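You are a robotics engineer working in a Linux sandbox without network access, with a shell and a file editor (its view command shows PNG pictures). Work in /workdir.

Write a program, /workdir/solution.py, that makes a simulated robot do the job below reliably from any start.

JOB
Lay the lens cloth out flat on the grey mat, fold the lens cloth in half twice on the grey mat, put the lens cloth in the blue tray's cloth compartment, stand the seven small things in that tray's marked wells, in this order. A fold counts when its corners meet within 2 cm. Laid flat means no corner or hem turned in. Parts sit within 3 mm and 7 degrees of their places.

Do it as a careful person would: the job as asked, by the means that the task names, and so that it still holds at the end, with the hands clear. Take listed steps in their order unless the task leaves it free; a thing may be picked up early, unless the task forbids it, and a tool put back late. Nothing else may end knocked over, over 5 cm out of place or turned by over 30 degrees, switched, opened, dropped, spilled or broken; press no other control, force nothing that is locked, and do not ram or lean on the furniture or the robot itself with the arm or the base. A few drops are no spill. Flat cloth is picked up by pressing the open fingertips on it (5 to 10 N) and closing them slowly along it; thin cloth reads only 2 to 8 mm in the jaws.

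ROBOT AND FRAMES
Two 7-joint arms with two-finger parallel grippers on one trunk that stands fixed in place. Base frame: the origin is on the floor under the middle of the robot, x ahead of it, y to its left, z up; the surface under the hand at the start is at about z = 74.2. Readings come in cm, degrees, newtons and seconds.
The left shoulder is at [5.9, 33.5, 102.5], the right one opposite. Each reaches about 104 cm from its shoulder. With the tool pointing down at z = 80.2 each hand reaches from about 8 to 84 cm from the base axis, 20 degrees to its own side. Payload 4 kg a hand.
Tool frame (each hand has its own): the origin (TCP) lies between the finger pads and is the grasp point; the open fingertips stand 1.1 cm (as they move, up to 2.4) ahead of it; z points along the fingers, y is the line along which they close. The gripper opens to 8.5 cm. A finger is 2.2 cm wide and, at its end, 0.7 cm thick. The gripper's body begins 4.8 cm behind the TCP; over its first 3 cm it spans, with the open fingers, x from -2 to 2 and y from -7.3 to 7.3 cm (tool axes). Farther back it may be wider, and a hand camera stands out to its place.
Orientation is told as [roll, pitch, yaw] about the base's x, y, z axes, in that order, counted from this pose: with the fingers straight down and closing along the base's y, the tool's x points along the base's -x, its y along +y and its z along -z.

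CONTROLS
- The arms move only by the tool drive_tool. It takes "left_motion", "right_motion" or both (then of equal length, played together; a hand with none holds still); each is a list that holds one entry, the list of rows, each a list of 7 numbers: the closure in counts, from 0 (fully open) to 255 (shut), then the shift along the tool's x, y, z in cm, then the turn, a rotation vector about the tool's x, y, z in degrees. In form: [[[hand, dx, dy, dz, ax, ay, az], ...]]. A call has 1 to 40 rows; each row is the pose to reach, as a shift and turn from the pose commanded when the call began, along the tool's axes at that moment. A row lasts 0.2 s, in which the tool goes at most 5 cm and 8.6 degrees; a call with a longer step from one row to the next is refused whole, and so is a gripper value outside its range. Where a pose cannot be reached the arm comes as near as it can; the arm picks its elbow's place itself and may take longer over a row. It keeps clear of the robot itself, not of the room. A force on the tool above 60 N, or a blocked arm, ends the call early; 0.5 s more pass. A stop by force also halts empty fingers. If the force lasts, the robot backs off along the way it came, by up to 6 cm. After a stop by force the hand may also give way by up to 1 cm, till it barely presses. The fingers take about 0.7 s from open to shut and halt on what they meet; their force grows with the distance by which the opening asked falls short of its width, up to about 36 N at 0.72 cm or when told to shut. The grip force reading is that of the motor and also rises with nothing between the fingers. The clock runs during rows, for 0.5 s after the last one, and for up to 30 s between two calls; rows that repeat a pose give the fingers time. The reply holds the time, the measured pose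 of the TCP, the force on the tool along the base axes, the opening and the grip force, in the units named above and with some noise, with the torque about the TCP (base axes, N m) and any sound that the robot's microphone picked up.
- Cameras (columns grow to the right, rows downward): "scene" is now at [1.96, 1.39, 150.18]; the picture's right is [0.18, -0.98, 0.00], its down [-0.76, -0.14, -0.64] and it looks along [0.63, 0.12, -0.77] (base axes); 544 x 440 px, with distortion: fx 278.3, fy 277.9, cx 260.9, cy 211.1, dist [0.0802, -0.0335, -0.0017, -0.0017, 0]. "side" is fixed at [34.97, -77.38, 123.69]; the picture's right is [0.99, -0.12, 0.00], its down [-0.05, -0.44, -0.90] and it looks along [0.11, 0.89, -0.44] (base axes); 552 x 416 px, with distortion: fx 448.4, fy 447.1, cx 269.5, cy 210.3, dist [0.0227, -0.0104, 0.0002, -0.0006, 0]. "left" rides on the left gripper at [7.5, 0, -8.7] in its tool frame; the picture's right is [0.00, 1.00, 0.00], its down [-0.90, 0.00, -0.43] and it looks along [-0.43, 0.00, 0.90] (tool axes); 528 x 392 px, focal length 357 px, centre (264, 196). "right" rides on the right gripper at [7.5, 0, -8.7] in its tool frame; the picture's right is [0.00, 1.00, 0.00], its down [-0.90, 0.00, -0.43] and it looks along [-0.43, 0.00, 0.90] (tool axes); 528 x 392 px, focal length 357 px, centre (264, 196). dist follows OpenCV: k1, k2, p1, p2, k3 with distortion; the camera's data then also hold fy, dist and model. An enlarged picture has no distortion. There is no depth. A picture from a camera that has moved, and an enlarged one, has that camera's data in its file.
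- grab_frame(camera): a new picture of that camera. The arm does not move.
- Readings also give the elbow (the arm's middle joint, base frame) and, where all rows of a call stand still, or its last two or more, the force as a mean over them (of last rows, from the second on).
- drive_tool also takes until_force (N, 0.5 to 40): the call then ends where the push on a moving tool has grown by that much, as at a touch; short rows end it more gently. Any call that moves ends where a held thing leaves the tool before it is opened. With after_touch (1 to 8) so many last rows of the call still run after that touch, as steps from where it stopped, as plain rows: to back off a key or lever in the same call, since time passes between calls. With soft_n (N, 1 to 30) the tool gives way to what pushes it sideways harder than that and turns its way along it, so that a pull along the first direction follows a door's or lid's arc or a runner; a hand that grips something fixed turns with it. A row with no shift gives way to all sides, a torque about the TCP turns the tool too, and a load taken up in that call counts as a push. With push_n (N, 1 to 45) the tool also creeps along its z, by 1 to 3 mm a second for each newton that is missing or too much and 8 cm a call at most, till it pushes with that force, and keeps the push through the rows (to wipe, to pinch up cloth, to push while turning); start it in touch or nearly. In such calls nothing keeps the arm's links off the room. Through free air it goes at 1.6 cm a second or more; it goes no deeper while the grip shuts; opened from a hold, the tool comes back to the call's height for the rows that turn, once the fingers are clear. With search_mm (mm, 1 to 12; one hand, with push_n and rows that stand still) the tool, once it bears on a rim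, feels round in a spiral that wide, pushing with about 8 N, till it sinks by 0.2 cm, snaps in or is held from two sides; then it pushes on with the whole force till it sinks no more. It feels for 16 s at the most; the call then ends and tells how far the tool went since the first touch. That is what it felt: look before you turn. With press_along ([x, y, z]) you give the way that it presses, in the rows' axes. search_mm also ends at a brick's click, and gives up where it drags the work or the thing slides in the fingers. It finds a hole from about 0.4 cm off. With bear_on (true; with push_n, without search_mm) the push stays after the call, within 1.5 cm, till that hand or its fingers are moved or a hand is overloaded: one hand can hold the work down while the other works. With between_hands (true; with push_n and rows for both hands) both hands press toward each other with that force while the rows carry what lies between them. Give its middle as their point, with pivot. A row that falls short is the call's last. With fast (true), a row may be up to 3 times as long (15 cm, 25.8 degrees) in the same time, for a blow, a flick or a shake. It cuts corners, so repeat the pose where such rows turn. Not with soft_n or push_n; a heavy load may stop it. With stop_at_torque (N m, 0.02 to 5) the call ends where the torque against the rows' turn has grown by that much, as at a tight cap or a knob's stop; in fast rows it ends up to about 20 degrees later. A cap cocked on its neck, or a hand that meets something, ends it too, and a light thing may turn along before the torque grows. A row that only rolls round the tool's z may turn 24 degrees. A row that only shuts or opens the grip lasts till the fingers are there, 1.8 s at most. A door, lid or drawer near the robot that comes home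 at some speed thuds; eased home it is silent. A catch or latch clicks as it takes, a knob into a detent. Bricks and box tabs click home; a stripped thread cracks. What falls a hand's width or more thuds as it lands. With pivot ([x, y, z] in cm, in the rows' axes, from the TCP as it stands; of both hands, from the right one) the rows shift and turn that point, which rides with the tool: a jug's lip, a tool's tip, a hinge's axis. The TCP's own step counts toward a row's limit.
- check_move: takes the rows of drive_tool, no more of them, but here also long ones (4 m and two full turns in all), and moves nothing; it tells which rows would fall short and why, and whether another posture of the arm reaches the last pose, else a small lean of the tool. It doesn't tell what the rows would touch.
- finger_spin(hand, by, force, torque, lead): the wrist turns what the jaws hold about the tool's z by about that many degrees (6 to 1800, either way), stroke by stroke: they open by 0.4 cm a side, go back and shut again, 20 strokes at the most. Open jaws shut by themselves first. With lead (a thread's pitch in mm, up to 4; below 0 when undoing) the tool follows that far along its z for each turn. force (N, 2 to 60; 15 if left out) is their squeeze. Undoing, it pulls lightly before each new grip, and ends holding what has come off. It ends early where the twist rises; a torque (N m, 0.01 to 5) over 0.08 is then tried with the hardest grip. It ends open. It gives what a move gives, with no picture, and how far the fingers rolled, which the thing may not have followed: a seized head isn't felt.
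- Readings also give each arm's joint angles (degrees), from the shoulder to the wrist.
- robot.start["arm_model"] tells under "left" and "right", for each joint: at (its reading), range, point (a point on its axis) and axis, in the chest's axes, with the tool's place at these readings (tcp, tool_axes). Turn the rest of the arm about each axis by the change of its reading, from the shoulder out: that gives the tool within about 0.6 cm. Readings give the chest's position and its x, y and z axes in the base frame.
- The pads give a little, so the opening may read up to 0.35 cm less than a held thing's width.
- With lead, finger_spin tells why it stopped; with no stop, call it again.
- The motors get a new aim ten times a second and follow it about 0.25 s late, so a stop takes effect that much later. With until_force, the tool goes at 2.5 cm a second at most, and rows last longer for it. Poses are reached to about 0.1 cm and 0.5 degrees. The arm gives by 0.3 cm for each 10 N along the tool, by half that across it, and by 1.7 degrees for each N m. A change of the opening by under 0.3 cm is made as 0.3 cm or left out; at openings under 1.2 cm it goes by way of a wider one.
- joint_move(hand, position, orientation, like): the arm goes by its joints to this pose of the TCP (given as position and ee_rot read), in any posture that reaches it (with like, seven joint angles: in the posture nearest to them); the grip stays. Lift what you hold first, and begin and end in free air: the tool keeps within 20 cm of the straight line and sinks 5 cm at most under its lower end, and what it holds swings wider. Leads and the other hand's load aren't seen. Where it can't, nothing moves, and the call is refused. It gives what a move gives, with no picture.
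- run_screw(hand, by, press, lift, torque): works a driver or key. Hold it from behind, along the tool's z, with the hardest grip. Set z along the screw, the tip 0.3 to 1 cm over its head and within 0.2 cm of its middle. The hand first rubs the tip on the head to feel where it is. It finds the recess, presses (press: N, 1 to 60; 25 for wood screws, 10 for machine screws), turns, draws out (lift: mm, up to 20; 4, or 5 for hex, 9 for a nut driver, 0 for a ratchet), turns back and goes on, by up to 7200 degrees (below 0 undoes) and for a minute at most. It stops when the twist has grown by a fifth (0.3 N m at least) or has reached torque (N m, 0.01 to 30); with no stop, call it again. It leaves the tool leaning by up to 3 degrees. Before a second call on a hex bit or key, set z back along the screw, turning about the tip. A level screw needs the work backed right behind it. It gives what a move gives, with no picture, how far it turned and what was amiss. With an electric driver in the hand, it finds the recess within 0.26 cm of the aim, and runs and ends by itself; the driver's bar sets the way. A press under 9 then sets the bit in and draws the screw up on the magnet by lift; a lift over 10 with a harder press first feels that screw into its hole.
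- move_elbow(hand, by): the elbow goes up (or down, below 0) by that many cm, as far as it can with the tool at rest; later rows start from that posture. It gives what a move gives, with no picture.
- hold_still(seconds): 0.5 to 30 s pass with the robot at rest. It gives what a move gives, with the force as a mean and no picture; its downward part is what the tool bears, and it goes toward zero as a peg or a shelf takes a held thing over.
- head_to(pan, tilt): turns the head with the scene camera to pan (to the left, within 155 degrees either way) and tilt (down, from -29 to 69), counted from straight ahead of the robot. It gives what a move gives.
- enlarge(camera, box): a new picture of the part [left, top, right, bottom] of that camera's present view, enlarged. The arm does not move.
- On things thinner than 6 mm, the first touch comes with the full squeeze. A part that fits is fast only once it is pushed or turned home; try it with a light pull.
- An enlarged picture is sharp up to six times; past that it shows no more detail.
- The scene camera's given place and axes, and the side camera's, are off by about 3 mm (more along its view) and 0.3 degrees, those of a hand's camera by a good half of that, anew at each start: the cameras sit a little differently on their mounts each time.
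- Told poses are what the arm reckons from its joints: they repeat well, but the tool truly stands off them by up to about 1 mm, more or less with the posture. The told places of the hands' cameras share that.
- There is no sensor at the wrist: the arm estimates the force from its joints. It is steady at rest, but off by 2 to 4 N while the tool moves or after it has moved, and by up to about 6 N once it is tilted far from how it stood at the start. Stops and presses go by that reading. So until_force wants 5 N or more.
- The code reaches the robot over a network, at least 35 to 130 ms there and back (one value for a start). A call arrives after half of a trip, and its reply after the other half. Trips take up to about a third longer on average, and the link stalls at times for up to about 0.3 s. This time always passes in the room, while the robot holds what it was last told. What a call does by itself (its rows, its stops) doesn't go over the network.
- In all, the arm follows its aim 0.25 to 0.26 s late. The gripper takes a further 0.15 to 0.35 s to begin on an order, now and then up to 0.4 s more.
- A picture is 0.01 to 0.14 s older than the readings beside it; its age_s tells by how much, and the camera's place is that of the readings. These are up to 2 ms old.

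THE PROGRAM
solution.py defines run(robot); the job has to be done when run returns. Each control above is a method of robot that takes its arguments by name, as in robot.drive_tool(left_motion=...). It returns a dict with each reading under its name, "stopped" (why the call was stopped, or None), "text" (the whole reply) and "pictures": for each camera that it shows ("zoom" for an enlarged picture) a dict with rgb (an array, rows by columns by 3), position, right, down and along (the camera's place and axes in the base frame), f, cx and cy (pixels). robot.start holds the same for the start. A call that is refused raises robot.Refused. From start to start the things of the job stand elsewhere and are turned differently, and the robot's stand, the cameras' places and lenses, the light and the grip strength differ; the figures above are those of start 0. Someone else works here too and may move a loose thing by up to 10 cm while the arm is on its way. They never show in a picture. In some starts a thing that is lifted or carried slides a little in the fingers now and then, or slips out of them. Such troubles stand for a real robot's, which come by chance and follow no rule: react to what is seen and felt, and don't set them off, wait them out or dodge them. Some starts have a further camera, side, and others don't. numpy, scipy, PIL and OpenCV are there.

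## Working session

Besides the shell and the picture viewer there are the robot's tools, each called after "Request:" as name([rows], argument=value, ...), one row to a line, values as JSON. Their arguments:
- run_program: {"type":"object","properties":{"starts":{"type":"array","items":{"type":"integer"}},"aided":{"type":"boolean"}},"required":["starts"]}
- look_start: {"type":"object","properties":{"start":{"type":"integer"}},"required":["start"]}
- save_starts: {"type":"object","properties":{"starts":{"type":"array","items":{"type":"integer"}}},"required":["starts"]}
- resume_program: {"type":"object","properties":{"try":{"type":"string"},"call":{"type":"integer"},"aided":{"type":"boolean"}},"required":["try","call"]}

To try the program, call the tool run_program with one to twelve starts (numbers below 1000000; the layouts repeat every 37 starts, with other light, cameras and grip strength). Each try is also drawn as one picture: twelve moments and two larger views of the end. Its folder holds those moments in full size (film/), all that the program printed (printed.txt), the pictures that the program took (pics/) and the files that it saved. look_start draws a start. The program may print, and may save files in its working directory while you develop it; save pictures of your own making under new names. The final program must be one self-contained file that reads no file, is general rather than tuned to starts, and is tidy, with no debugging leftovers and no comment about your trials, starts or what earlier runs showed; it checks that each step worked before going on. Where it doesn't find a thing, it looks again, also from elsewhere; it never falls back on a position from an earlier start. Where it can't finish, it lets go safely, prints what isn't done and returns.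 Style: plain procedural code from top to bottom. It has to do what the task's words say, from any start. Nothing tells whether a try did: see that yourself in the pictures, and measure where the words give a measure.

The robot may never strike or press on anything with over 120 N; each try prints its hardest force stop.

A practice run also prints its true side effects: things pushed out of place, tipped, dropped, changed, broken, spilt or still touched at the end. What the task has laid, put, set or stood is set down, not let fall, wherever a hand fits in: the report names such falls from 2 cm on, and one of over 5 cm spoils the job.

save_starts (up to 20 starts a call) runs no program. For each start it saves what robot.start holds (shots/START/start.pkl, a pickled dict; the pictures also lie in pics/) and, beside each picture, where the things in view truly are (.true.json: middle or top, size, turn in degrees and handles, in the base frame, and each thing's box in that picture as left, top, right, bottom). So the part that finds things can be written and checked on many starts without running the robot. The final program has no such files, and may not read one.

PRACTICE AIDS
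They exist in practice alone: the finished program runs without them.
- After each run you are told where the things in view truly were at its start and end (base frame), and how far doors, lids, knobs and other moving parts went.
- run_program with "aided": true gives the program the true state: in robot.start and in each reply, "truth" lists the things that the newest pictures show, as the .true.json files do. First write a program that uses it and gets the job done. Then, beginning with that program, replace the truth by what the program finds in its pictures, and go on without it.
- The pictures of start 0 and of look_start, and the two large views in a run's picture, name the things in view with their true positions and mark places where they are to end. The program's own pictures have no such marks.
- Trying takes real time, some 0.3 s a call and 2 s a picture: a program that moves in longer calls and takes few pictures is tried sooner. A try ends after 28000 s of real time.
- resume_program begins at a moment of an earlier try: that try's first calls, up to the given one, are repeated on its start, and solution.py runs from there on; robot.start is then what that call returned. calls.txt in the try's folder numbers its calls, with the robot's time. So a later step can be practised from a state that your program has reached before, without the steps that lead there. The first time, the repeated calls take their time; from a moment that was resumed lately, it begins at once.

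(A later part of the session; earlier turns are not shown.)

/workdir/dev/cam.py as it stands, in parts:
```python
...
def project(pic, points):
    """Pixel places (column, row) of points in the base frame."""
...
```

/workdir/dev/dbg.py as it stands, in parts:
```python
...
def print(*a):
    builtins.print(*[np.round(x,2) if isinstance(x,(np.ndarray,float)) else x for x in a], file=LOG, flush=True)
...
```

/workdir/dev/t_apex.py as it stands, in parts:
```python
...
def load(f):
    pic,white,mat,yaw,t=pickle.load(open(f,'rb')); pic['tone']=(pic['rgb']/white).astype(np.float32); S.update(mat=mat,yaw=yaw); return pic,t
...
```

```bash
cd /workdir; cat dev/see.py
```

```text
# ---------------------------------------------------------------- the small things and the tray: seeing them

BLOCK_TOP = 77.4
TRAY_FLOOR = 74.4
WELL_FLOOR = 74.8
TRAY_HALF = np.array([15.4, 10.4])
COMPARTMENT = (-5.2, 0.0)
BLOCK_MIDDLE = (9.78, 0.0)
BLOCK_HALF = (5.15, 9.87)
BOX, BLOCK = "cover glass box", "block of wells"
# Per thing: its wells (x, y in the tray), the TCP's height over its foot when held, its width there,
# and its parts from the top down, each a colour and rings of (height, radius).
THINGS = {
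    BOX: dict(wells=((7.03, 6.78), (7.03, 0.95)), grip=5.7, across=1.8, parts=(("green", ((0, 1), (5, 1))),)),
    "air blower": dict(wells=((12.2, 6.5),), grip=5.8, across=4.5, parts=(
        ("black", ((6.7, 0.58), (10.4, 0.2))),
        ("orange", ((0, 1.9), (0.4, 2.25), (3.6, 2.25), (5, 2.0), (6.1, 1.3), (6.7, 0.6))))),
    "lens fluid bottle": dict(wells=((12.2, -0.41),), grip=5.9, across=3.3, parts=(
        ("red", ((6.8, 0.9), (8.1, 0.9), (9.2, 0.4))), ("white", ((0, 1.65), (5.6, 1.65), (6.6, 0.8))))),
    "swab tube": dict(wells=((12.2, -6.81),), grip=5.9, across=2.4, parts=(
        ("white", ((7.5, 1.28), (9, 1.28))), ("yellow", ((0, 1.2), (7.5, 1.2))))),
    "lens brush": dict(wells=((7.02, -7.9),), grip=6.2, across=1.3, parts=(
        ("brown", ((7, 0.5), (7.8, 0.68), (8.8, 0.35))), ("grey", ((0, 0.64), (7, 0.64))))),
    "pen torch": dict(wells=((7.02, -3.99),), grip=7.6, across=1.95, parts=(
        ("black", ((6.6, 0.97), (8.2, 0.97))), ("black", ((0, 0.8), (6.6, 0.8))))),
}
# Per colour: its tone, and how far its hue and its brightness may stray.
COLOURS = {"green": ((0.38, 0.7, 0.5), 0.17, 0.6), "orange": ((0.76, 0.33, 0.2), 0.17, 0.6),
           "red": ((0.8, 0.26, 0.24), 0.17, 0.6), "yellow": ((0.76, 0.62, 0.23), 0.22, 0.6),
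           "white": ((0.95, 0.95, 0.95), 0.13, 0.35), "grey": ((0.5, 0.51, 0.53), 0.11, 0.3),
           "brown": ((0.29, 0.26, 0.24), 0.11, 0.3), "black": ((0.17, 0.17, 0.17), 0.13, 0.5),
           "blue": ((0.25, 0.4, 0.75), 0.28, 0.8), "dark": ((0.33, 0.33, 0.33), 0.13, 0.5)}


def in_tray(x, y):
    return S["tray"][:2] + x * toward(S["tray"][2]) + y * toward(S["tray"][2] + 90)


def from_tray(p):
    d = np.asarray(p)[..., :2] - S["tray"][:2]
    return np.stack([d @ toward(S["tray"][2]), d @ toward(S["tray"][2] + 90)], -1)


def ground(p):
    """The height of what a thing rests on: the table, the mat, the block or the folded cloth in the tray."""
    z = np.where(abs(from_bench(p)).max(-1) < MAT_HALF, MAT_TOP, TABLE_TOP)
    if "tray" not in S:
        return z
    q = from_tray(p)
    return np.where((abs(q) > TRAY_HALF).any(-1), z, np.where(q[..., 0] > 4.6, BLOCK_TOP, TRAY_FLOOR + 0.7))


def is_open_bench(p, margin):
    """Whether places lie behind the table's front edge and that far from the tray."""
    off_tray = (abs(from_tray(p)) > TRAY_HALF + margin).any(-1) if "tray" in S else True
    return off_tray & (from_bench(p)[..., 0] > -22)


def shade(tone):
    """Two measures of hue and one of brightness."""
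    r, g, b = np.moveaxis(np.log(np.asarray(tone, np.float32) + 0.05), -1, 0)
    return np.stack([r - g, b - g, np.maximum(r, g)], -1)


def shaded(pic):
    """The picture with "shade", evened out for the camera's exposure by the table and the mat."""
    grid = level_grid(on_bench(8, 8), 60, TABLE_TOP, 1.0)
    seen = sample(pic, pic["tone"][..., 1], grid, np.nan) * np.where(ground(grid) > TABLE_TOP, WHITE_OVER_MAT[1], 1)
    seen = seen[np.isfinite(seen) & is_open_bench(grid, 3)]
    return {**pic, "shade": shade(cv2.GaussianBlur(pic["tone"], (0, 0), 0.6) / (np.percentile(seen, 60) if len(seen) else 1))}


def shades_at(pic, points):
    return sample(pic, pic["shade"], points, (np.nan,) * 3)


def likeness(shades, colour):
    tone, hue, light = COLOURS[colour]
    return np.nan_to_num(np.exp(-0.5 * (((shades - shade(tone)) / np.float32([hue, hue, light])) ** 2).sum(-1)))


def edge_strength(pic, points, outs, gap):
    step = np.linalg.norm(shades_at(pic, points - gap * outs) - shades_at(pic, points + gap * outs), axis=-1)
    return np.nan_to_num(step / (step + 0.25))


def turned(yaw):
    return Rot.from_euler("z", yaw, degrees=True).as_matrix()


def footprint(kind):
    if kind == BOX:
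        return np.array([(2.2, 0.9), (-2.2, 0.9), (-2.2, -0.9), (2.2, -0.9)])
    return np.array([toward(a) for a in range(0, 360, 15)])


def part_corners(kind, rings):
    return np.array([(r * x, r * y, z) for z, r in rings for x, y in footprint(kind)])


def all_corners(kind):
    return np.vstack([part_corners(kind, rings) for _, rings in THINGS[kind]["parts"]])


def resting(kind, xy, R):
    """A thing turned by R that rests on the bench with its middle over xy."""
    if kind == BLOCK:
        return dict(kind=kind, xy=vec(xy), R=R, foot=vec(xy, BLOCK_TOP), stands=True)
    corners = all_corners(kind)
    foot = vec(xy - R[:2, 2] * corners[:, 2].max() / 2, ground(xy) - (corners @ R[2]).min())
    return dict(kind=kind, xy=vec(xy), R=R, foot=foot, stands=R[2, 2] > 0.9)


def along_loop(corners, view):
    """Evenly spaced points round a convex loop, and the ways out of it there as seen along view."""
    loop = np.r_[corners, corners[:1]]
    steps = np.cross(np.diff(loop, axis=0), unit(view))
    lengths = np.linalg.norm(steps, axis=1) + 1e-9
    at = np.interp(np.arange(0.2, lengths.sum(), 0.4), vec(0, np.cumsum(lengths)), range(len(loop)))
    k = at.astype(int)
    points, outs = loop[k] + (at - k)[:, None] * (loop[k + 1] - loop[k]), steps[k] / lengths[k, None]
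    return points, outs * np.sign(((points - corners.mean(0)) * outs).sum(1, keepdims=True))


def block_outline(block):
    """The edges of the block's top: its border and the rims of its wells."""
    def loop(corners):
        return along_loop(block["foot"] + np.c_[corners, np.zeros(len(corners))] @ block["R"].T, UP)

    rims = []
    for kind, thing in THINGS.items():
        shape = np.sign(footprint(BOX)) * (0.95, 2.25) if kind == BOX else footprint(kind) * (thing["parts"][-1][1][1][1] + 0.07)
        rims += [loop(shape + well - BLOCK_MIDDLE) for well in thing["wells"]]
    points, outs = np.concatenate(rims, axis=1)
    border, beyond = loop(np.sign(footprint(BOX)) * BLOCK_HALF)
    return [("dark", points, -outs), ("dark", border, beyond), ("blue", border, -beyond)]


def outline_of(thing, pic):
    """Per part: its colour, points along its outline as the camera sees it, and the ways out of it there."""
    if thing["kind"] == BLOCK:
        return block_outline(thing)
    nearer, parts = [], []
    for colour, rings in THINGS[thing["kind"]]["parts"]:
        corners = thing["foot"] + part_corners(thing["kind"], rings) @ thing["R"].T
        uv = project(pic, corners).astype(np.float32)
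        hull = cv2.convexHull(uv, returnPoints=False)[:, 0]
        points, outs = along_loop(corners[hull], corners.mean(0) - pic["position"])
        shown = [all(cv2.pointPolygonTest(h, q.tolist(), False) < 0 for h in nearer) for q in project(pic, points)]
        nearer.append(uv[hull])
        if any(shown):
            parts.append((colour, points[shown], outs[shown]))
    return parts


def match(thing, pic, shifts, gap):
    """How well the picture shows the thing when moved by each shift: from 0 to 1."""
    scores = []
    for colour, points, outs in outline_of(thing, pic):
        points = points + shifts[:, None]
        like = likeness(shades_at(pic, points - max(gap, 0.25) * outs), colour)
        scores.append(((like + like.mean(1, keepdims=True)) / 2 * edge_strength(pic, points, outs, gap)).mean(1))
    return np.prod(np.array(scores) + 0.02, axis=0) ** (1 / len(scores))


def best_place(kind, views, xy, turns, half, cell):
    """The resting place near xy, with one of the turns, that fits the views best."""
    shifts, found = level_grid((0, 0), half, 0, cell).reshape(-1, 3), []
    for R in turns:
        scores = np.mean([match(resting(kind, xy, R), pic, shifts, max(0.8 * cell, 0.1)) for pic in views], axis=0)
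        near = np.linalg.norm(shifts - shifts[scores.argmax()], axis=1) < 3 * cell
        weights = np.maximum(scores - 0.95 * scores.max(), 0) * near
        found.append((scores.max(), xy + weights @ shifts[:, :2] / weights.sum(), R))
    score, xy, R = max(found, key=lambda f: f[0])
    return dict(resting(kind, xy, R), score=score)


def refined(thing, views):
    """The thing with its place and turn fitted closely."""
    kind, fitted = thing["kind"], thing
    for half, cell, spin in ((0.6, 0.15, 2.0), (0.25, 0.05, 0.5)):
        spins = [0] if thing["stands"] and kind not in (BOX, BLOCK) else spin * np.arange(-4, 5) / (1 + 3 * (kind == BLOCK))
        fitted = best_place(kind, views, fitted["xy"], [turned(a) @ fitted["R"] for a in spins], half, cell)
    return dict(fitted, score=thing["score"], fit=fitted["score"])


def stances(kind, standing):
    """The turns in which a thing may stand, or lie."""
    yaws = range(0, 180, 12) if kind == BOX else [0] if standing else range(0, 360, 10)
    return [turned(yaw) @ Rot.from_euler("x", 0 if standing else 90, degrees=True).as_matrix() for yaw in yaws]


def likely_spots(kind, pic, middle, half):
    """Places on the bench over which the picture shows the thing's main colour against the bench's own."""
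    colour = next(c for c, _ in THINGS[kind]["parts"][::-1] if c != "white")
    grid = level_grid(middle, half, 0, 0.4)
    grid[..., 2] = ground(grid) + 1.5
    shades = shades_at(pic, grid)
    light = np.nan_to_num(shades[..., 2])
    odd = abs(light - ndimage.median_filter(light, 11)) / 0.25 + np.nan_to_num(np.ptp(shades[..., :2], axis=-1))
    weight = cv2.GaussianBlur(likeness(shades, colour) * np.minimum(odd, 1) * (from_bench(grid)[..., 0] > -22), (0, 0), 1.5)
    spots = []
    while len(spots) < 8 and weight.max() > 0.1:
        spots.append(grid[np.unravel_index(weight.argmax(), weight.shape)][:2])
        weight[np.linalg.norm(grid[..., :2] - spots[-1], axis=-1) < 3.5] = 0
    return spots


def scene_view(xy, half):
    turn_head(xy)
    return shaded(zoom("scene", S["scene"], [level_grid(xy, half, z, 2 * half) for z in (TABLE_TOP, 80)]))


def sightings(kind, pic, middle, half):
    """Poses in which the scene camera's picture may show the thing."""
    found, eye = [], pic["position"]
    for spot in likely_spots(kind, pic, middle, half):
        rise = 6.0 if kind == "lens fluid bottle" else 1.5
        under = spot + (eye[:2] - spot) * rise / (eye[2] - TABLE_TOP)
        found.append(best_place(kind, [pic], under, stances(kind, True), 3.6, 0.3))
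    if sum(t["score"] > 0.28 for t in distinct(found)) < len(THINGS[kind]["wells"]):
        for spot in likely_spots(kind, pic, middle, half):
            found.append(best_place(kind, [pic], spot, stances(kind, False), 4.4, 0.4))
    return found


def distinct(things):
    """The sightings from the best down, without those that lie on a better one."""
    kept = []
    for thing in sorted(things, key=lambda t: -t["score"]):
        if all(norm(thing["xy"] - other["xy"]) > 2.5 for other in kept):
            kept.append(thing)
    return kept


def survey(kinds, thorough=False):
    """Looks over the bench from the head for these loose things and notes the best sighting of each."""
    park()
    seen = []
    for k, area in enumerate(((-3, 38), (0, 0), (28, 38), (28, 0), (28, -38), (0, -45))):
        pic = scene_view(on_bench(*area), 23)
        seen += [t for kind in set(kinds) for t in sightings(kind, pic, on_bench(*area), 23)
                 if t["score"] > 0.16 and all(norm(t["xy"] - u["xy"]) > 3.3 for u in S["stowed"])]
        S["loose"] = [t for kind in set(kinds) for t in distinct(t for t in seen if t["kind"] == kind)[:kinds.count(kind)]]
        if not thorough and sum(t["score"] > 0.255 for t in S["loose"]) == len(kinds):
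            break
    return distinct(t for t in seen if t["kind"] == kinds[0])


def fit_tray(views, half):
    """Fits the tray's pose, from near the one that is noted, to the edges of its block; tells whether it fits."""
    turns = [turned(S["tray"][2] + a) for a in np.arange(-3 * half, 3.1 * half, 1.0)]
    blocks = [refined(best_place(BLOCK, [pic], in_tray(*BLOCK_MIDDLE), turns, half, 0.25), [pic]) for pic in views]
    if min(b["score"] for b in blocks) < 0.17 or norm(blocks[0]["xy"] - blocks[-1]["xy"]) > 1.2:
        return False
    way = unit(sum(b["R"][:2, 0] for b in blocks))
    S["tray"] = vec(np.mean([b["xy"] for b in blocks], axis=0) - BLOCK_MIDDLE[0] * way, heading(way))
    return True


def find_tray():
    """Finds the blue tray from the head; its block of wells is at the end that shows least blue."""
    park()
    for area in ((-1, -32), (15, -32), (-1, -45), (0, 0)):
        pic, grid = scene_view(on_bench(*area), 26), level_grid(on_bench(*area), 30, BLOCK_TOP - 1, 0.25)
        blue = (likeness(shades_at(pic, grid), "blue") > 0.3) & (abs(from_bench(grid)[..., 0] - 3) < 25.5)
        points = grid[largest(ndimage.binary_dilation(blue, iterations=2)) & blue][:, :2]
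        if len(points) > 500:
            middle, size, turn = cv2.minAreaRect(points.astype(np.float32))
            way = toward(turn + 90 * (size[1] > size[0]))
            S["tray"] = vec(middle, heading(way * np.sign((middle - points.mean(0)) @ way)))
            if fit_tray([pic], 2.0):
                return True
    return False


def balls_of(thing):
    """Balls (x, y, z, radius) that fill a thing."""
    rings = np.array(sorted(ring for _, rings in THINGS[thing["kind"]]["parts"] for ring in rings))
    heights = np.linspace(0.8, rings[-1, 0] - 0.4, 10)
    local = np.array([(x, 0, z) for x in ((-1.3, 0, 1.3) if thing["kind"] == BOX else (0,)) for z in heights])
    return np.c_[thing["foot"] + local @ thing["R"].T, np.interp(local[:, 2], *rings.T)]


def obstacles(save=None):
    """Balls for the tray's near wall and for all small things, save one that is about to be taken."""
    things = [t for t in S["loose"] + S["stowed"] if save is None or norm(t["xy"] - save["xy"]) > 2]
    wall = [vec(in_tray(x, 10.2), 76.6, 0.8) for x in np.arange(-15, 15.1)]
    return np.vstack([wall] + [balls_of(t) for t in things])
```

```bash
cd /workdir; cat dev/things.py dev/s6.py dev/dthings.py; cat dev/lib.py dev/ms.py dev/fs.py dev/vs.py dev/vv.py dev/t_apex.py
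```

```text
# ---------------------------------------------------------------- the small things: handling them

def plan_grip(hand, p, yaws, pitches, span, thing=None):
    """The yaw and the pitch (a lean along the pads) for the TCP at p that are in reach and keep clearest."""
    balls, plans, opening = obstacles(thing), [], span + (1.6 if thing else 1.0)
    for yaw, pitch in itertools.product((wrist_yaw(hand, p, y) for y in yaws), pitches):
        lean, turn = pitch * toward(yaw), abs(swing(hand, p, yaw))
        cost = abs(pitch) + 30 * abs(overreach(hand, p, lean)) + max(turn - 60, 0) / 10 + 5 * max(turn - WRIST_SWING, 0)
        cost += 60 * max(1.2 - gripper_gap(p, tool_axes(yaw, lean), opening, balls), 0)
        plans.append(dict(p=p, yaw=yaw, pitch=pitch, lean=lean, span=span, opening=opening, cost=cost))
    return min(plans, key=lambda plan: plan["cost"])


def span_of(thing, way):
    """The thing's width along a level way."""
    if thing["kind"] != BOX and thing["stands"]:
        return THINGS[thing["kind"]]["across"]
    return np.ptp(all_corners(thing["kind"]) @ (thing["R"].T @ vec(way, 0)))


def plan_take(hand, thing):
    """How to take a thing from above; the hand at the tray takes a box by its faces."""
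    R, pitches = thing["R"], (0, 5, -5, 10, -10, 16, -16)
    if not thing["stands"]:
        p = vec(thing["xy"] - R[:2, 2], ground(thing["xy"]) + 2.75)
        turns = [heading(R[:, 2])]
    else:
        p = thing["foot"] + THINGS[thing["kind"]]["grip"] * UP
        turns = heading(R[:, 0]) + vec((0, 90)[:1 + (hand == "left")] if thing["kind"] == BOX else range(0, 180, 15))
    plans = [plan_grip(hand, p, (yaw, yaw + 180), pitches, span_of(thing, toward(yaw + 90)), thing) for yaw in turns]
    return min(plans, key=lambda plan: plan["cost"] + plan["opening"])


def rise(hand, z):
    go(hand, dict(p=vec(pos(hand)[:2], max(pos(hand)[2], z)), step=2.5))


def look_closely(hand, rough):
    """Looks at a thing from three sides with the hand's camera; gives its exact pose, or None if it is not there."""
    kind, views, middle = rough["kind"], [], plan_take(hand, rough)["yaw"]
    rise(hand, 89)
    for turn in (90, -90, 0):
        yaw = easy_yaw(hand, rough["xy"], middle + turn)
        p = vec(rough["xy"] - (4.3 if rough["stands"] else 0) * toward(yaw), 89)
        go(hand, dict(p=p, yaw=easy_yaw(hand, p, yaw), lean=(0, 0), opening=FULL_OPENING), rest=2)
        views.append(shaded(photo(hand)))
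    standing, lying = (refined(best_place(kind, views, rough["xy"], stances(kind, up), 4.2, 0.35), views) for up in (True, False))
    thing = lying if lying["fit"] > 1.1 * standing["fit"] else standing
    if thing["stands"]:
        sides = [best_place(kind, [pic], thing["xy"], [thing["R"]], 0.4, 0.05)["xy"] for pic in views[:2]]
        thing = {**thing, **resting(kind, np.mean(sides, axis=0), thing["R"])}
    still_there = match(thing, views[-1], np.zeros((1, 3)), 0.25)[0] > 0.4 * thing["score"]
    return thing if thing["score"] > 0.17 and still_there else None


def take(hand, thing, plan):
    """Lowers the open fingers round a thing and shuts them; tells whether they hold it."""
    go(hand, dict(p=vec(plan["p"][:2], pos(hand)[2]), yaw=plan["yaw"], lean=plan["lean"], opening=plan["opening"]), rest=1)
    blocked = go(hand, dict(p=plan["p"], lean=plan["lean"], step=0.5), until_force=8)
    if not blocked or pos(hand)[2] < plan["p"][2] + 0.5:
        go(hand, dict(opening=0), rest=3)
        if 0.6 * plan["span"] < width(hand) < plan["span"] + 0.4:
            S["loose"] = [t for t in S["loose"] if norm(t["xy"] - thing["xy"]) > 2]
            return True
    release(hand, plan)
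    return False


def release(hand, plan):
    """Opens the fingers a little and draws them up and away."""
    go(hand, dict(opening=max(plan["opening"], width(hand) + 1.0)), rest=3)
    go(hand, dict(p=pos(hand) + 4 * UP, step=1), dict(p=vec(pos(hand)[:2], max(pos(hand)[2] + 4, 89))))


def carry(hand, goal, height):
    """Takes the held thing to above the goal, low over all that is in its way; tells whether it is still held."""
    balls, (yaw, lean), shares = obstacles(), attitude(hand), np.linspace(0, 1, 15)
    path = pos(hand)[:2] + shares[:, None] * (goal["p"] - pos(hand))[:2]
    near = np.linalg.norm(path[:, None] - balls[:, :2], axis=-1) < balls[:, 3] + 4.5
    tops = np.maximum((near * (balls[:, 2] + balls[:, 3])).max(1), np.where(is_open_bench(path, 4), MAT_TOP, BLOCK_TOP))
    rises = ndimage.maximum_filter1d(tops, 3) + height + 2.2
    rise(hand, rises[0])
    go(hand, *[dict(p=vec(xy, z), yaw=yaw + t * (goal["yaw"] - yaw), lean=lean + t * (goal["lean"] - lean))
               for xy, z, t in zip(path, rises, shares)], step=3.5, rest=1)
    return bool(holding([hand]))


def lower(hand, p, lean, free):
    """Goes down to p, feeling for a touch from free cm above it on; tells how far above p it came to rest."""
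    go(hand, dict(p=vec(p[:2], min(p[2] + free, pos(hand)[2])), lean=lean, step=2), rest=1)
    go(hand, dict(p=p - 0.5 * UP, lean=lean, step=0.3), until_force=6)
    return pos(hand)[2] - p[2]


def free_spot():
    """A clear place on the mat that both hands reach with ease."""
    def cost(xy):
        crowd = max(14 - np.linalg.norm(obstacles()[:, :2] - xy, axis=1).min(), 0)
        return sum(abs(norm(xy - SHOULDER[h][:2]) - 50) for h in S["hands"]) + 10 * crowd

    return min((on_bench(x, y) for x in range(-9, 13, 3) for y in range(-9, 13, 3)), key=cost)


def set_down(hand, thing, plan, yaws):
    """Sets the held thing down on the mat as it was taken, at one of the yaws; gives its new pose, or None."""
    spot, height = free_spot(), plan["p"][2] - ground(thing["xy"])
    goal = plan_grip(hand, vec(spot, MAT_TOP + height), yaws, [plan["pitch"]], plan["span"])
    if not carry(hand, goal, height):
        return None
    lower(hand, goal["p"], goal["lean"], 2.0)
    held = holding([hand])
    release(hand, goal)
    spin = turned(goal["yaw"] - plan["yaw"])
    moved = dict(resting(thing["kind"], spot + spin[:2, :2] @ (thing["xy"] - plan["p"][:2]), spin @ thing["R"]), score=1)
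    S["loose"].append(moved)
    return moved if held else None


def look_at_wells():
    """Fits the tray's pose to two opposite views from the right hand, whose errors cancel; tells whether it fits."""
    for again in (False, True):
        if again and not find_tray():
            break
        rise("right", 91)
        views = []
        for side in (1, -1):
            p = vec(in_tray(*BLOCK_MIDDLE), 92)
            yaw = wrist_yaw("right", p, S["tray"][2] + 90 * side)
            go("right", dict(p=p, yaw=yaw, lean=(0, 0), opening=FULL_OPENING), rest=2)
            views.append(shaded(photo("right")))
        if fit_tray(views, 1.0):
            return True
    return False


def put_in_well(hand, thing, plan, well):
    """Carries the held thing to its well and lowers it to the floor of it; tells whether it is in."""
    kind, height = thing["kind"], THINGS[thing["kind"]]["grip"]
    yaws = S["tray"][2] + vec((90, -90) if kind == BOX else range(0, 360, 15))
    goal = plan_grip(hand, vec(in_tray(*well), WELL_FLOOR + height), yaws, [plan["pitch"]], plan["span"])
    if not carry(hand, goal, height):
        return False
    short = lower(hand, goal["p"], goal["lean"], BLOCK_TOP - WELL_FLOOR + 2)
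    if holding([hand]) and 1.7 < short < 4.5:
        play({hand: [(pos(hand), axes(hand), 0)] * 10}, push_n=8, search_mm=4)
        short = lower(hand, vec(pos(hand)[:2], goal["p"][2]), goal["lean"], 4)
    if not holding([hand]) or short > 1.7:
        return False
    release(hand, goal)
    S["stowed"].append(dict(kind=kind, xy=goal["p"][:2], foot=goal["p"] - height * UP, R=turned(S["tray"][2] + 90)))
    return True


def hand_for(thing):
    """The hand at the tray if it reaches the thing well, else the other one."""
    near = norm(thing["xy"] - SHOULDER["right"][:2]) < 68 and from_bench(thing["xy"])[1] < MAT_HALF
    return "right" if near or "left" not in S["hands"] else "left"


def stow(kinds, well):
    """Stands a loose thing of the first kind in the well; kinds are all that are still loose."""
    thing, misses = None, 0
    for _ in range(9):
        if thing is None:
            seen = survey(kinds, misses > 1)
            if not seen:
                continue
            thing = seen[misses // 2 % len(seen)]
        hand = hand_for(thing)
        if OTHER[hand] in S["hands"]:
            park(OTHER[hand])
        if hand == "right" and thing["stands"] and not look_at_wells():
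            return False
        thing = look_closely(hand, thing)
        plan = thing and plan_take(hand, thing)
        if not thing or not take(hand, thing, plan):
            thing, misses = None, misses + 1
        elif not thing["stands"]:
            thing = stand_up(hand, thing, plan)
        elif hand == "right" and put_in_well(hand, thing, plan, well):
            return True
        else:
            thing = set_down(hand, thing, plan, range(0, 360, 30)) if holding([hand]) else None
    return False


def stow_things():
    """Stands all the small things in their wells; gives the names of those that are not in."""
    jobs = [(kind, well) for kind, thing in THINGS.items() for well in thing["wells"]]
    missing = []
    for k, (kind, well) in enumerate(jobs):
        if not stow([kind for kind, _ in jobs[k:]] + missing, well):
            missing.append(kind)
    return missing


def stand_up(hand, thing, plan):
    """Lays a held, lying thing across the mat, takes it again with a leaning hand and swings it upright."""
    thing = set_down(hand, thing, plan, [bearing(hand, free_spot()) + quarter for quarter in (90, -90)])
    if thing is None:
        return None
    way, height = thing["R"][:2, 2], THINGS[thing["kind"]]["grip"] - 2.2
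    p = corner_pose(thing["foot"][:2] + (height - 0.5) * way, -45 * way, 0) + 0.1 * UP
    plan = plan_grip(hand, p, [heading(way)], [-45], span_of(thing, left_of(way)), thing)
    if not take(hand, thing, plan):
        return None
    ahead, over = (p - thing["foot"])[:2] @ way, p[2] - thing["foot"][2]
    go(hand, dict(p=p + 8 * UP, step=2))
    p = vec(thing["xy"] - over * way, MAT_TOP + ahead)
    go(hand, dict(p=p + 3 * UP, lean=45 * way), turn=5)
    lower(hand, p, 45 * way, 1.5)
    go(hand, dict(opening=plan["opening"] + 0.5), rest=3)
    go(hand, dict(p=pos(hand) - 6 * axes(hand)[:, 2], step=1), dict(p=pos(hand) - 6 * axes(hand)[:, 2] + 8 * UP))
    tip = Rot.from_rotvec(-90 * vec(left_of(way), 0), degrees=True).as_matrix()
    return dict(resting(thing["kind"], thing["xy"], tip @ thing["R"]), score=1)
CAP=1000
def run(robot):
    begin(robot); find_bench(); m=truth("grey mat")[0]; mark("bench",S["mat"]-m["top"][:2],S["yaw"],S["hands"],S["mount"])
    try:
        find_tray()
        mark("missing",stow_things())
    except Late: mark("late")
    park()
def tof(kind,xy):
    ts=truth(kind)
    return min(ts,key=lambda t:norm(vec(t["centre"][:2])-xy)) if ts else None
def tell(th):
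    if th is None: return "None"
    t=tof(th["kind"],th["xy"]); s="%s %s %s sc %.2f fit %.2f"%(th["kind"][:9],"up" if th["stands"] else "LYING",from_bench(th["xy"]).round(1),th["score"],th.get("fit",0))
    if t: s+=" err %s tilt %s"%((th["xy"]-t["centre"][:2]).round(2),t["tilt"])+(" dyaw %.1f"%wrap(heading(th["R"][:,0])-t["yaw"],180) if th["kind"]==BOX else "")
    if t and "joint" in th: s+=" joint %s"%(th["joint"]-t["centre"][:2]).round(2)
    return s
_shaded=shaded
def shaded(pic):
    p=_shaded(pic); S["views"]=S.get("views",[])[-3:]+[p]; return p
def keep(tag,n,extra=None):
    S["nk"]=S.get("nk",0)+1; vs=S["views"][-n:]
    dump("%s%02d"%(tag,S["nk"]),([{k:v for k,v in p.items() if k not in("tone","shade")} for p in vs],[np.median((p["rgb"]/np.maximum(p["tone"],1e-6))[::9,::9].reshape(-1,3),0) for p in vs],S["mat"],S["yaw"],S.get("tray"),list(S["truth"].values()) if "truth" in S else [],extra))
    return "%s%02d"%(tag,S["nk"])
_lc=look_closely
def look_closely(hand,rough):
    r=_lc(hand,rough); mark("look",hand,tell(r),keep("K",3,(rough,r))); late(); return r
wrapf("survey",lambda r,k,*a:mark("survey",len(S["loose"]),"of",len(k),[tell(t) for t in r[:2]],keep("V",2,k)))
wrapf("take",lambda r,h,t,p:print("   take",r,"w",width(h),"swing",round(swing(h,p["p"],p["yaw"])),"pitch",p["pitch"],"cost",round(p["cost"])))
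def _ft(r,views,half):
    t=truth("lens care tray"); print("   tray",r,(S["tray"]-vec(t[0]["centre"][:2],t[0]["yaw"]+90)) if t else S["tray"],best_place(BLOCK,views,in_tray(*BLOCK_MIDDLE),[turned(S["tray"][2])],0.25,0.25)["score"].round(2),keep("T",len(views)))
wrapf("fit_tray",_ft)
wrapf("lower",lambda r,h,p,l,f:print("   lower dz",pos(h)[2]-p[2],"F",S["now"][h+"_ft_force"],"w",width(h)))
wrapf("put_in_well",lambda r,h,t,*a:mark("PUT",t["kind"],r))
wrapf("set_down",lambda r,h,*a:mark("set",h,r is not None))
wrapf("stand_up",lambda r,h,*a:mark("stand_up",h,r is not None))
import os
for _f in ("base","cam","bench","see","things","cloth","fold","main"):
    _p=f"/workdir/dev/{_f}.py"
    if os.path.exists(_p): exec(compile(open(_p).read(),_p,"exec"))
import sys,glob,cv2,numpy as np
w=int(sys.argv[2]); ims=[]
for r in sys.argv[1].split(','):
    d=sorted(glob.glob('/workdir/runs/%s*'%r))[-1]
    for f in eval('sorted(glob.glob(d+"/s[0-9]*.png"))['+(sys.argv[3] if len(sys.argv)>3 else ':')+']'):
        im=cv2.resize(cv2.imread(f),(w,int(w*.81)),interpolation=cv2.INTER_AREA); cv2.putText(im,r,(3,im.shape[0]-5),0,0.5,(255,255,0),1); ims.append(im)
    print(r,*[l.rstrip()[:200] for l in open(d+'/log.txt') if 'pairs' not in l],sep='\n  ')
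n=1600//w; ims+=[np.zeros_like(ims[0])]*(-len(ims)%n if len(ims)>n else 0)
cv2.imwrite('/tmp/a.png',np.vstack([np.hstack(ims[i:i+n]) for i in range(0,len(ims),n)]))
import sys,glob,pickle,cv2,numpy as np
w=int(sys.argv[2]); want=sys.argv[3].split(','); rows=[]
for d in sorted(sum([glob.glob('/workdir/runs/%s*'%r) for r in sys.argv[1].split(',')],[])):
    tags=[(pickle.load(open(f,'rb'))['tag'],f.replace('/P','/s').replace('.pkl','.png')) for f in sorted(glob.glob(d+'/P*.pkl'))]
    if not tags: continue
    r=[]
    for t in want:
        name,_,k=t.partition(':'); fs=[f for g,f in tags if g.startswith(name)]
        try: im=cv2.resize(cv2.imread(fs[int(k or -1)]),(w,int(w*.8)),interpolation=cv2.INTER_AREA)
        except IndexError: im=np.zeros((int(w*.8),w,3),np.uint8)
        r.append(im)
    cv2.putText(r[0],d.split('start')[1],(3,int(w*.8)-5),0,0.6,(255,255,0),2); rows.append(np.hstack(r))
cv2.imwrite('/tmp/a.png',np.vstack(rows))
import sys,glob,numpy as np,cv2
run=sys.argv[1]; w=int(sys.argv[2]) if len(sys.argv)>2 else 170; sl=sys.argv[3] if len(sys.argv)>3 else ':9'; pat=sys.argv[4] if len(sys.argv)>4 else 'v*.png'
rows=[]
for d in sorted(sum([glob.glob(f'/workdir/runs/{r}*' if '_' not in r else f'/workdir/runs/{r}') for r in run.split(',')],[])):
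    fs=eval('sorted(glob.glob(d+"/"+pat))['+sl+']')
    ims=[cv2.resize(cv2.imread(f),(w,w),interpolation=cv2.INTER_AREA) for f in fs]
    if ims: cv2.putText(ims[0],d.split('start')[1],(3,w-5),0,0.6,(255,255,0),2); rows.append(ims)
n=max(map(len,rows))
if len(rows)==1 and n>5:
    r=rows[0]; n=1600//w; rows=[r[i:i+n] for i in range(0,len(r),n)]
cv2.imwrite('/tmp/a.png',np.vstack([np.hstack(r+[np.zeros((w,w,3),np.uint8)]*(n-len(r))) for r in rows]))
import cv2,numpy as np,sys
rows=[]
for st,ks in eval(sys.argv[1]):
    r=[cv2.resize(cv2.imread('runs/%s_start%d/v%02d.png'%(sys.argv[2],st,k))[45:285,45:285],(265,265)) for k in ks]
    for im,k in zip(r,ks): cv2.putText(im,"%d/%d"%(st,k),(2,14),0,0.5,(0,255,255),1)
    rows.append(np.hstack(r+[np.zeros_like(r[0])]*(6-len(r))))
cv2.imwrite('/tmp/a.png',np.vstack(rows))
exec(open('dev/lib.py').read())
import pickle,glob,sys
def load(f):
    pic,white,mat,yaw,t=pickle.load(open(f,'rb')); pic['tone']=(pic['rgb']/white).astype(np.float32); S.update(mat=mat,yaw=yaw); return pic,t
def seams(pic,length=25):
    light=np.log(pic['tone'].sum(-1)+0.02)
    xx,xy,yy=(ndimage.gaussian_filter(light,1.0,order=o) for o in ((0,2),(1,1),(2,0)))
    best=0
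    for a in range(0,180,10):
        c,s=toward(a); k=np.zeros((length,length),np.uint8); r=length//2
        cv2.line(k,(round(r-r*c),round(r-r*s)),(round(r+r*c),round(r+r*s)),1)
        best=np.maximum(best,cv2.filter2D(np.minimum(s*s*xx-2*c*s*xy+c*c*yy,0.02),-1,k/k.sum()))
    return best
cases=[]
for d in sorted(glob.glob('runs/040_*')+glob.glob('runs/041_*')+glob.glob('runs/069_*')):
    cur=None; L=[]
    for l in open(d+'/log.txt'):
        m=re.search(r'see (\d+) share ([\d.]+)',l)
        if m: cur=dict(k=int(m[1]),share=float(m[2]),p=[],d=d); L.append(cur)
        m=re.search(r'pinch (\w+) \[\s*(\S+)\s+(\S+)\s*\] (-?\d+)',l)
        if m and cur: cur['p'].append((m[1],float(m[2]),float(m[3]),int(m[4])))
    for a,b in zip(L,L[1:]):
        if len(a['p'])==2 and a['k']>1 and a['share']<0.66 and not (d.endswith('start22') and a['k']>16): a['next']=b['share']; cases.append(a)
if __name__=='__main__':
    print(len(cases),np.mean([c['next']>0.66 for c in cases]))
    ims=[]
    for c in sorted(cases,key=lambda c:c['next'])[int(sys.argv[1]):int(sys.argv[2])]:
        pic,t=load('%s/c%02d.pkl'%(c['d'],c['k'])); g=level_grid(S['mat'],30,74.5,0.5); m=largest(sample(pic,pinkness(pic),g)>0.5); mid=(g[m].min(0)+g[m].max(0))[:2]/2
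        g=level_grid(mid,18,74.5,0.1); im=sample(pic,pic['rgb'],g)[...,::-1].copy(); s=sample(pic,seams(pic),g); inner=ndimage.binary_erosion(sample(pic,pinkness(pic),g)>0.5,iterations=4)
        im=np.clip(im*(150/np.median(im[inner][:,2]+1.0))*1.3,0,255).astype(np.uint8)
        a=np.clip((s-0.004)/0.006,0,1)*inner; im=(im*(1-a[...,None])).astype(np.uint8)
        px=lambda q:tuple(int(v) for v in ((mid+18-q[:2])/0.1)[::-1])
        for h,x,y,yaw in c['p']:
            q=on_bench(x,y); cv2.polylines(im,[np.array([px(q+a*toward(yaw+90)*3.3+b*toward(yaw)*1.1) for a,b in((1,1),(1,-1),(-1,-1),(-1,1))])],True,(255,255,0),1)
        if t:
            for q in t[0]['own_corners']: cv2.circle(im,px(np.array(q)),4,(0,255,0),2)
        im=cv2.resize(im,(228,228),interpolation=cv2.INTER_AREA)
        cv2.putText(im,"%s/%d %.2f>%.2f"%(c['d'].split('start')[1],c['k'],c['share'],c['next']),(2,12),0,0.45,(0,255,255),1); ims.append(im)
    ims+=[0*ims[0]]*(-len(ims)%8); cv2.imwrite('/tmp/a.png',np.vstack([np.hstack(ims[i:i+8]) for i in range(0,len(ims),8)]))
```

```bash
cd /workdir; cat > dev/cv0.py <<'EOF'
import sys,glob,pickle,cv2,numpy as np
exec(open('/workdir/dev/lib.py').read())
def cases(pat='06[89]*'):
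    out=[]
    for d in sorted(glob.glob('/workdir/runs/'+pat)):
        stage=0
        for f in sorted(glob.glob(d+'/P*.pkl')):
            P=pickle.load(open(f,'rb'))
            if P['tag'] in('fold1','fold2','tray'): stage=P['tag']
            P['pic']['tone']=(P['pic']['rgb']/P['white']).astype(np.float32)
            P.update(stage=stage,name=d.split('start')[1]+'/'+f[-6:-4]); out.append(P)
    return out
if __name__=='__main__':
    C=[c for c in cases() if c['tag'].startswith('corner') and c['stage']==sys.argv[1]]
    print(len(C)); ims=[]
    for c in C[int(sys.argv[2]):int(sys.argv[3])]:
        im=c['pic']['rgb'][...,::-1].copy()
        for k,q in enumerate(project(c['pic'],c['true'])): cv2.circle(im,tuple(q.round().astype(int).tolist()),3,((0,255,0),(0,255,255),(255,255,0),(255,0,0))[k],1)
        im=cv2.resize(im,(400,297),interpolation=cv2.INTER_AREA); cv2.putText(im,c['name'],(3,14),0,0.5,(0,255,255),1); ims.append(im)
    ims+=[0*ims[0]]*(-len(ims)%4); cv2.imwrite('/tmp/a.png',np.vstack([np.hstack(ims[i:i+4]) for i in range(0,len(ims),4)]))
EOF
python3 dev/cv0.py fold2 0 16
```

```text
17
```

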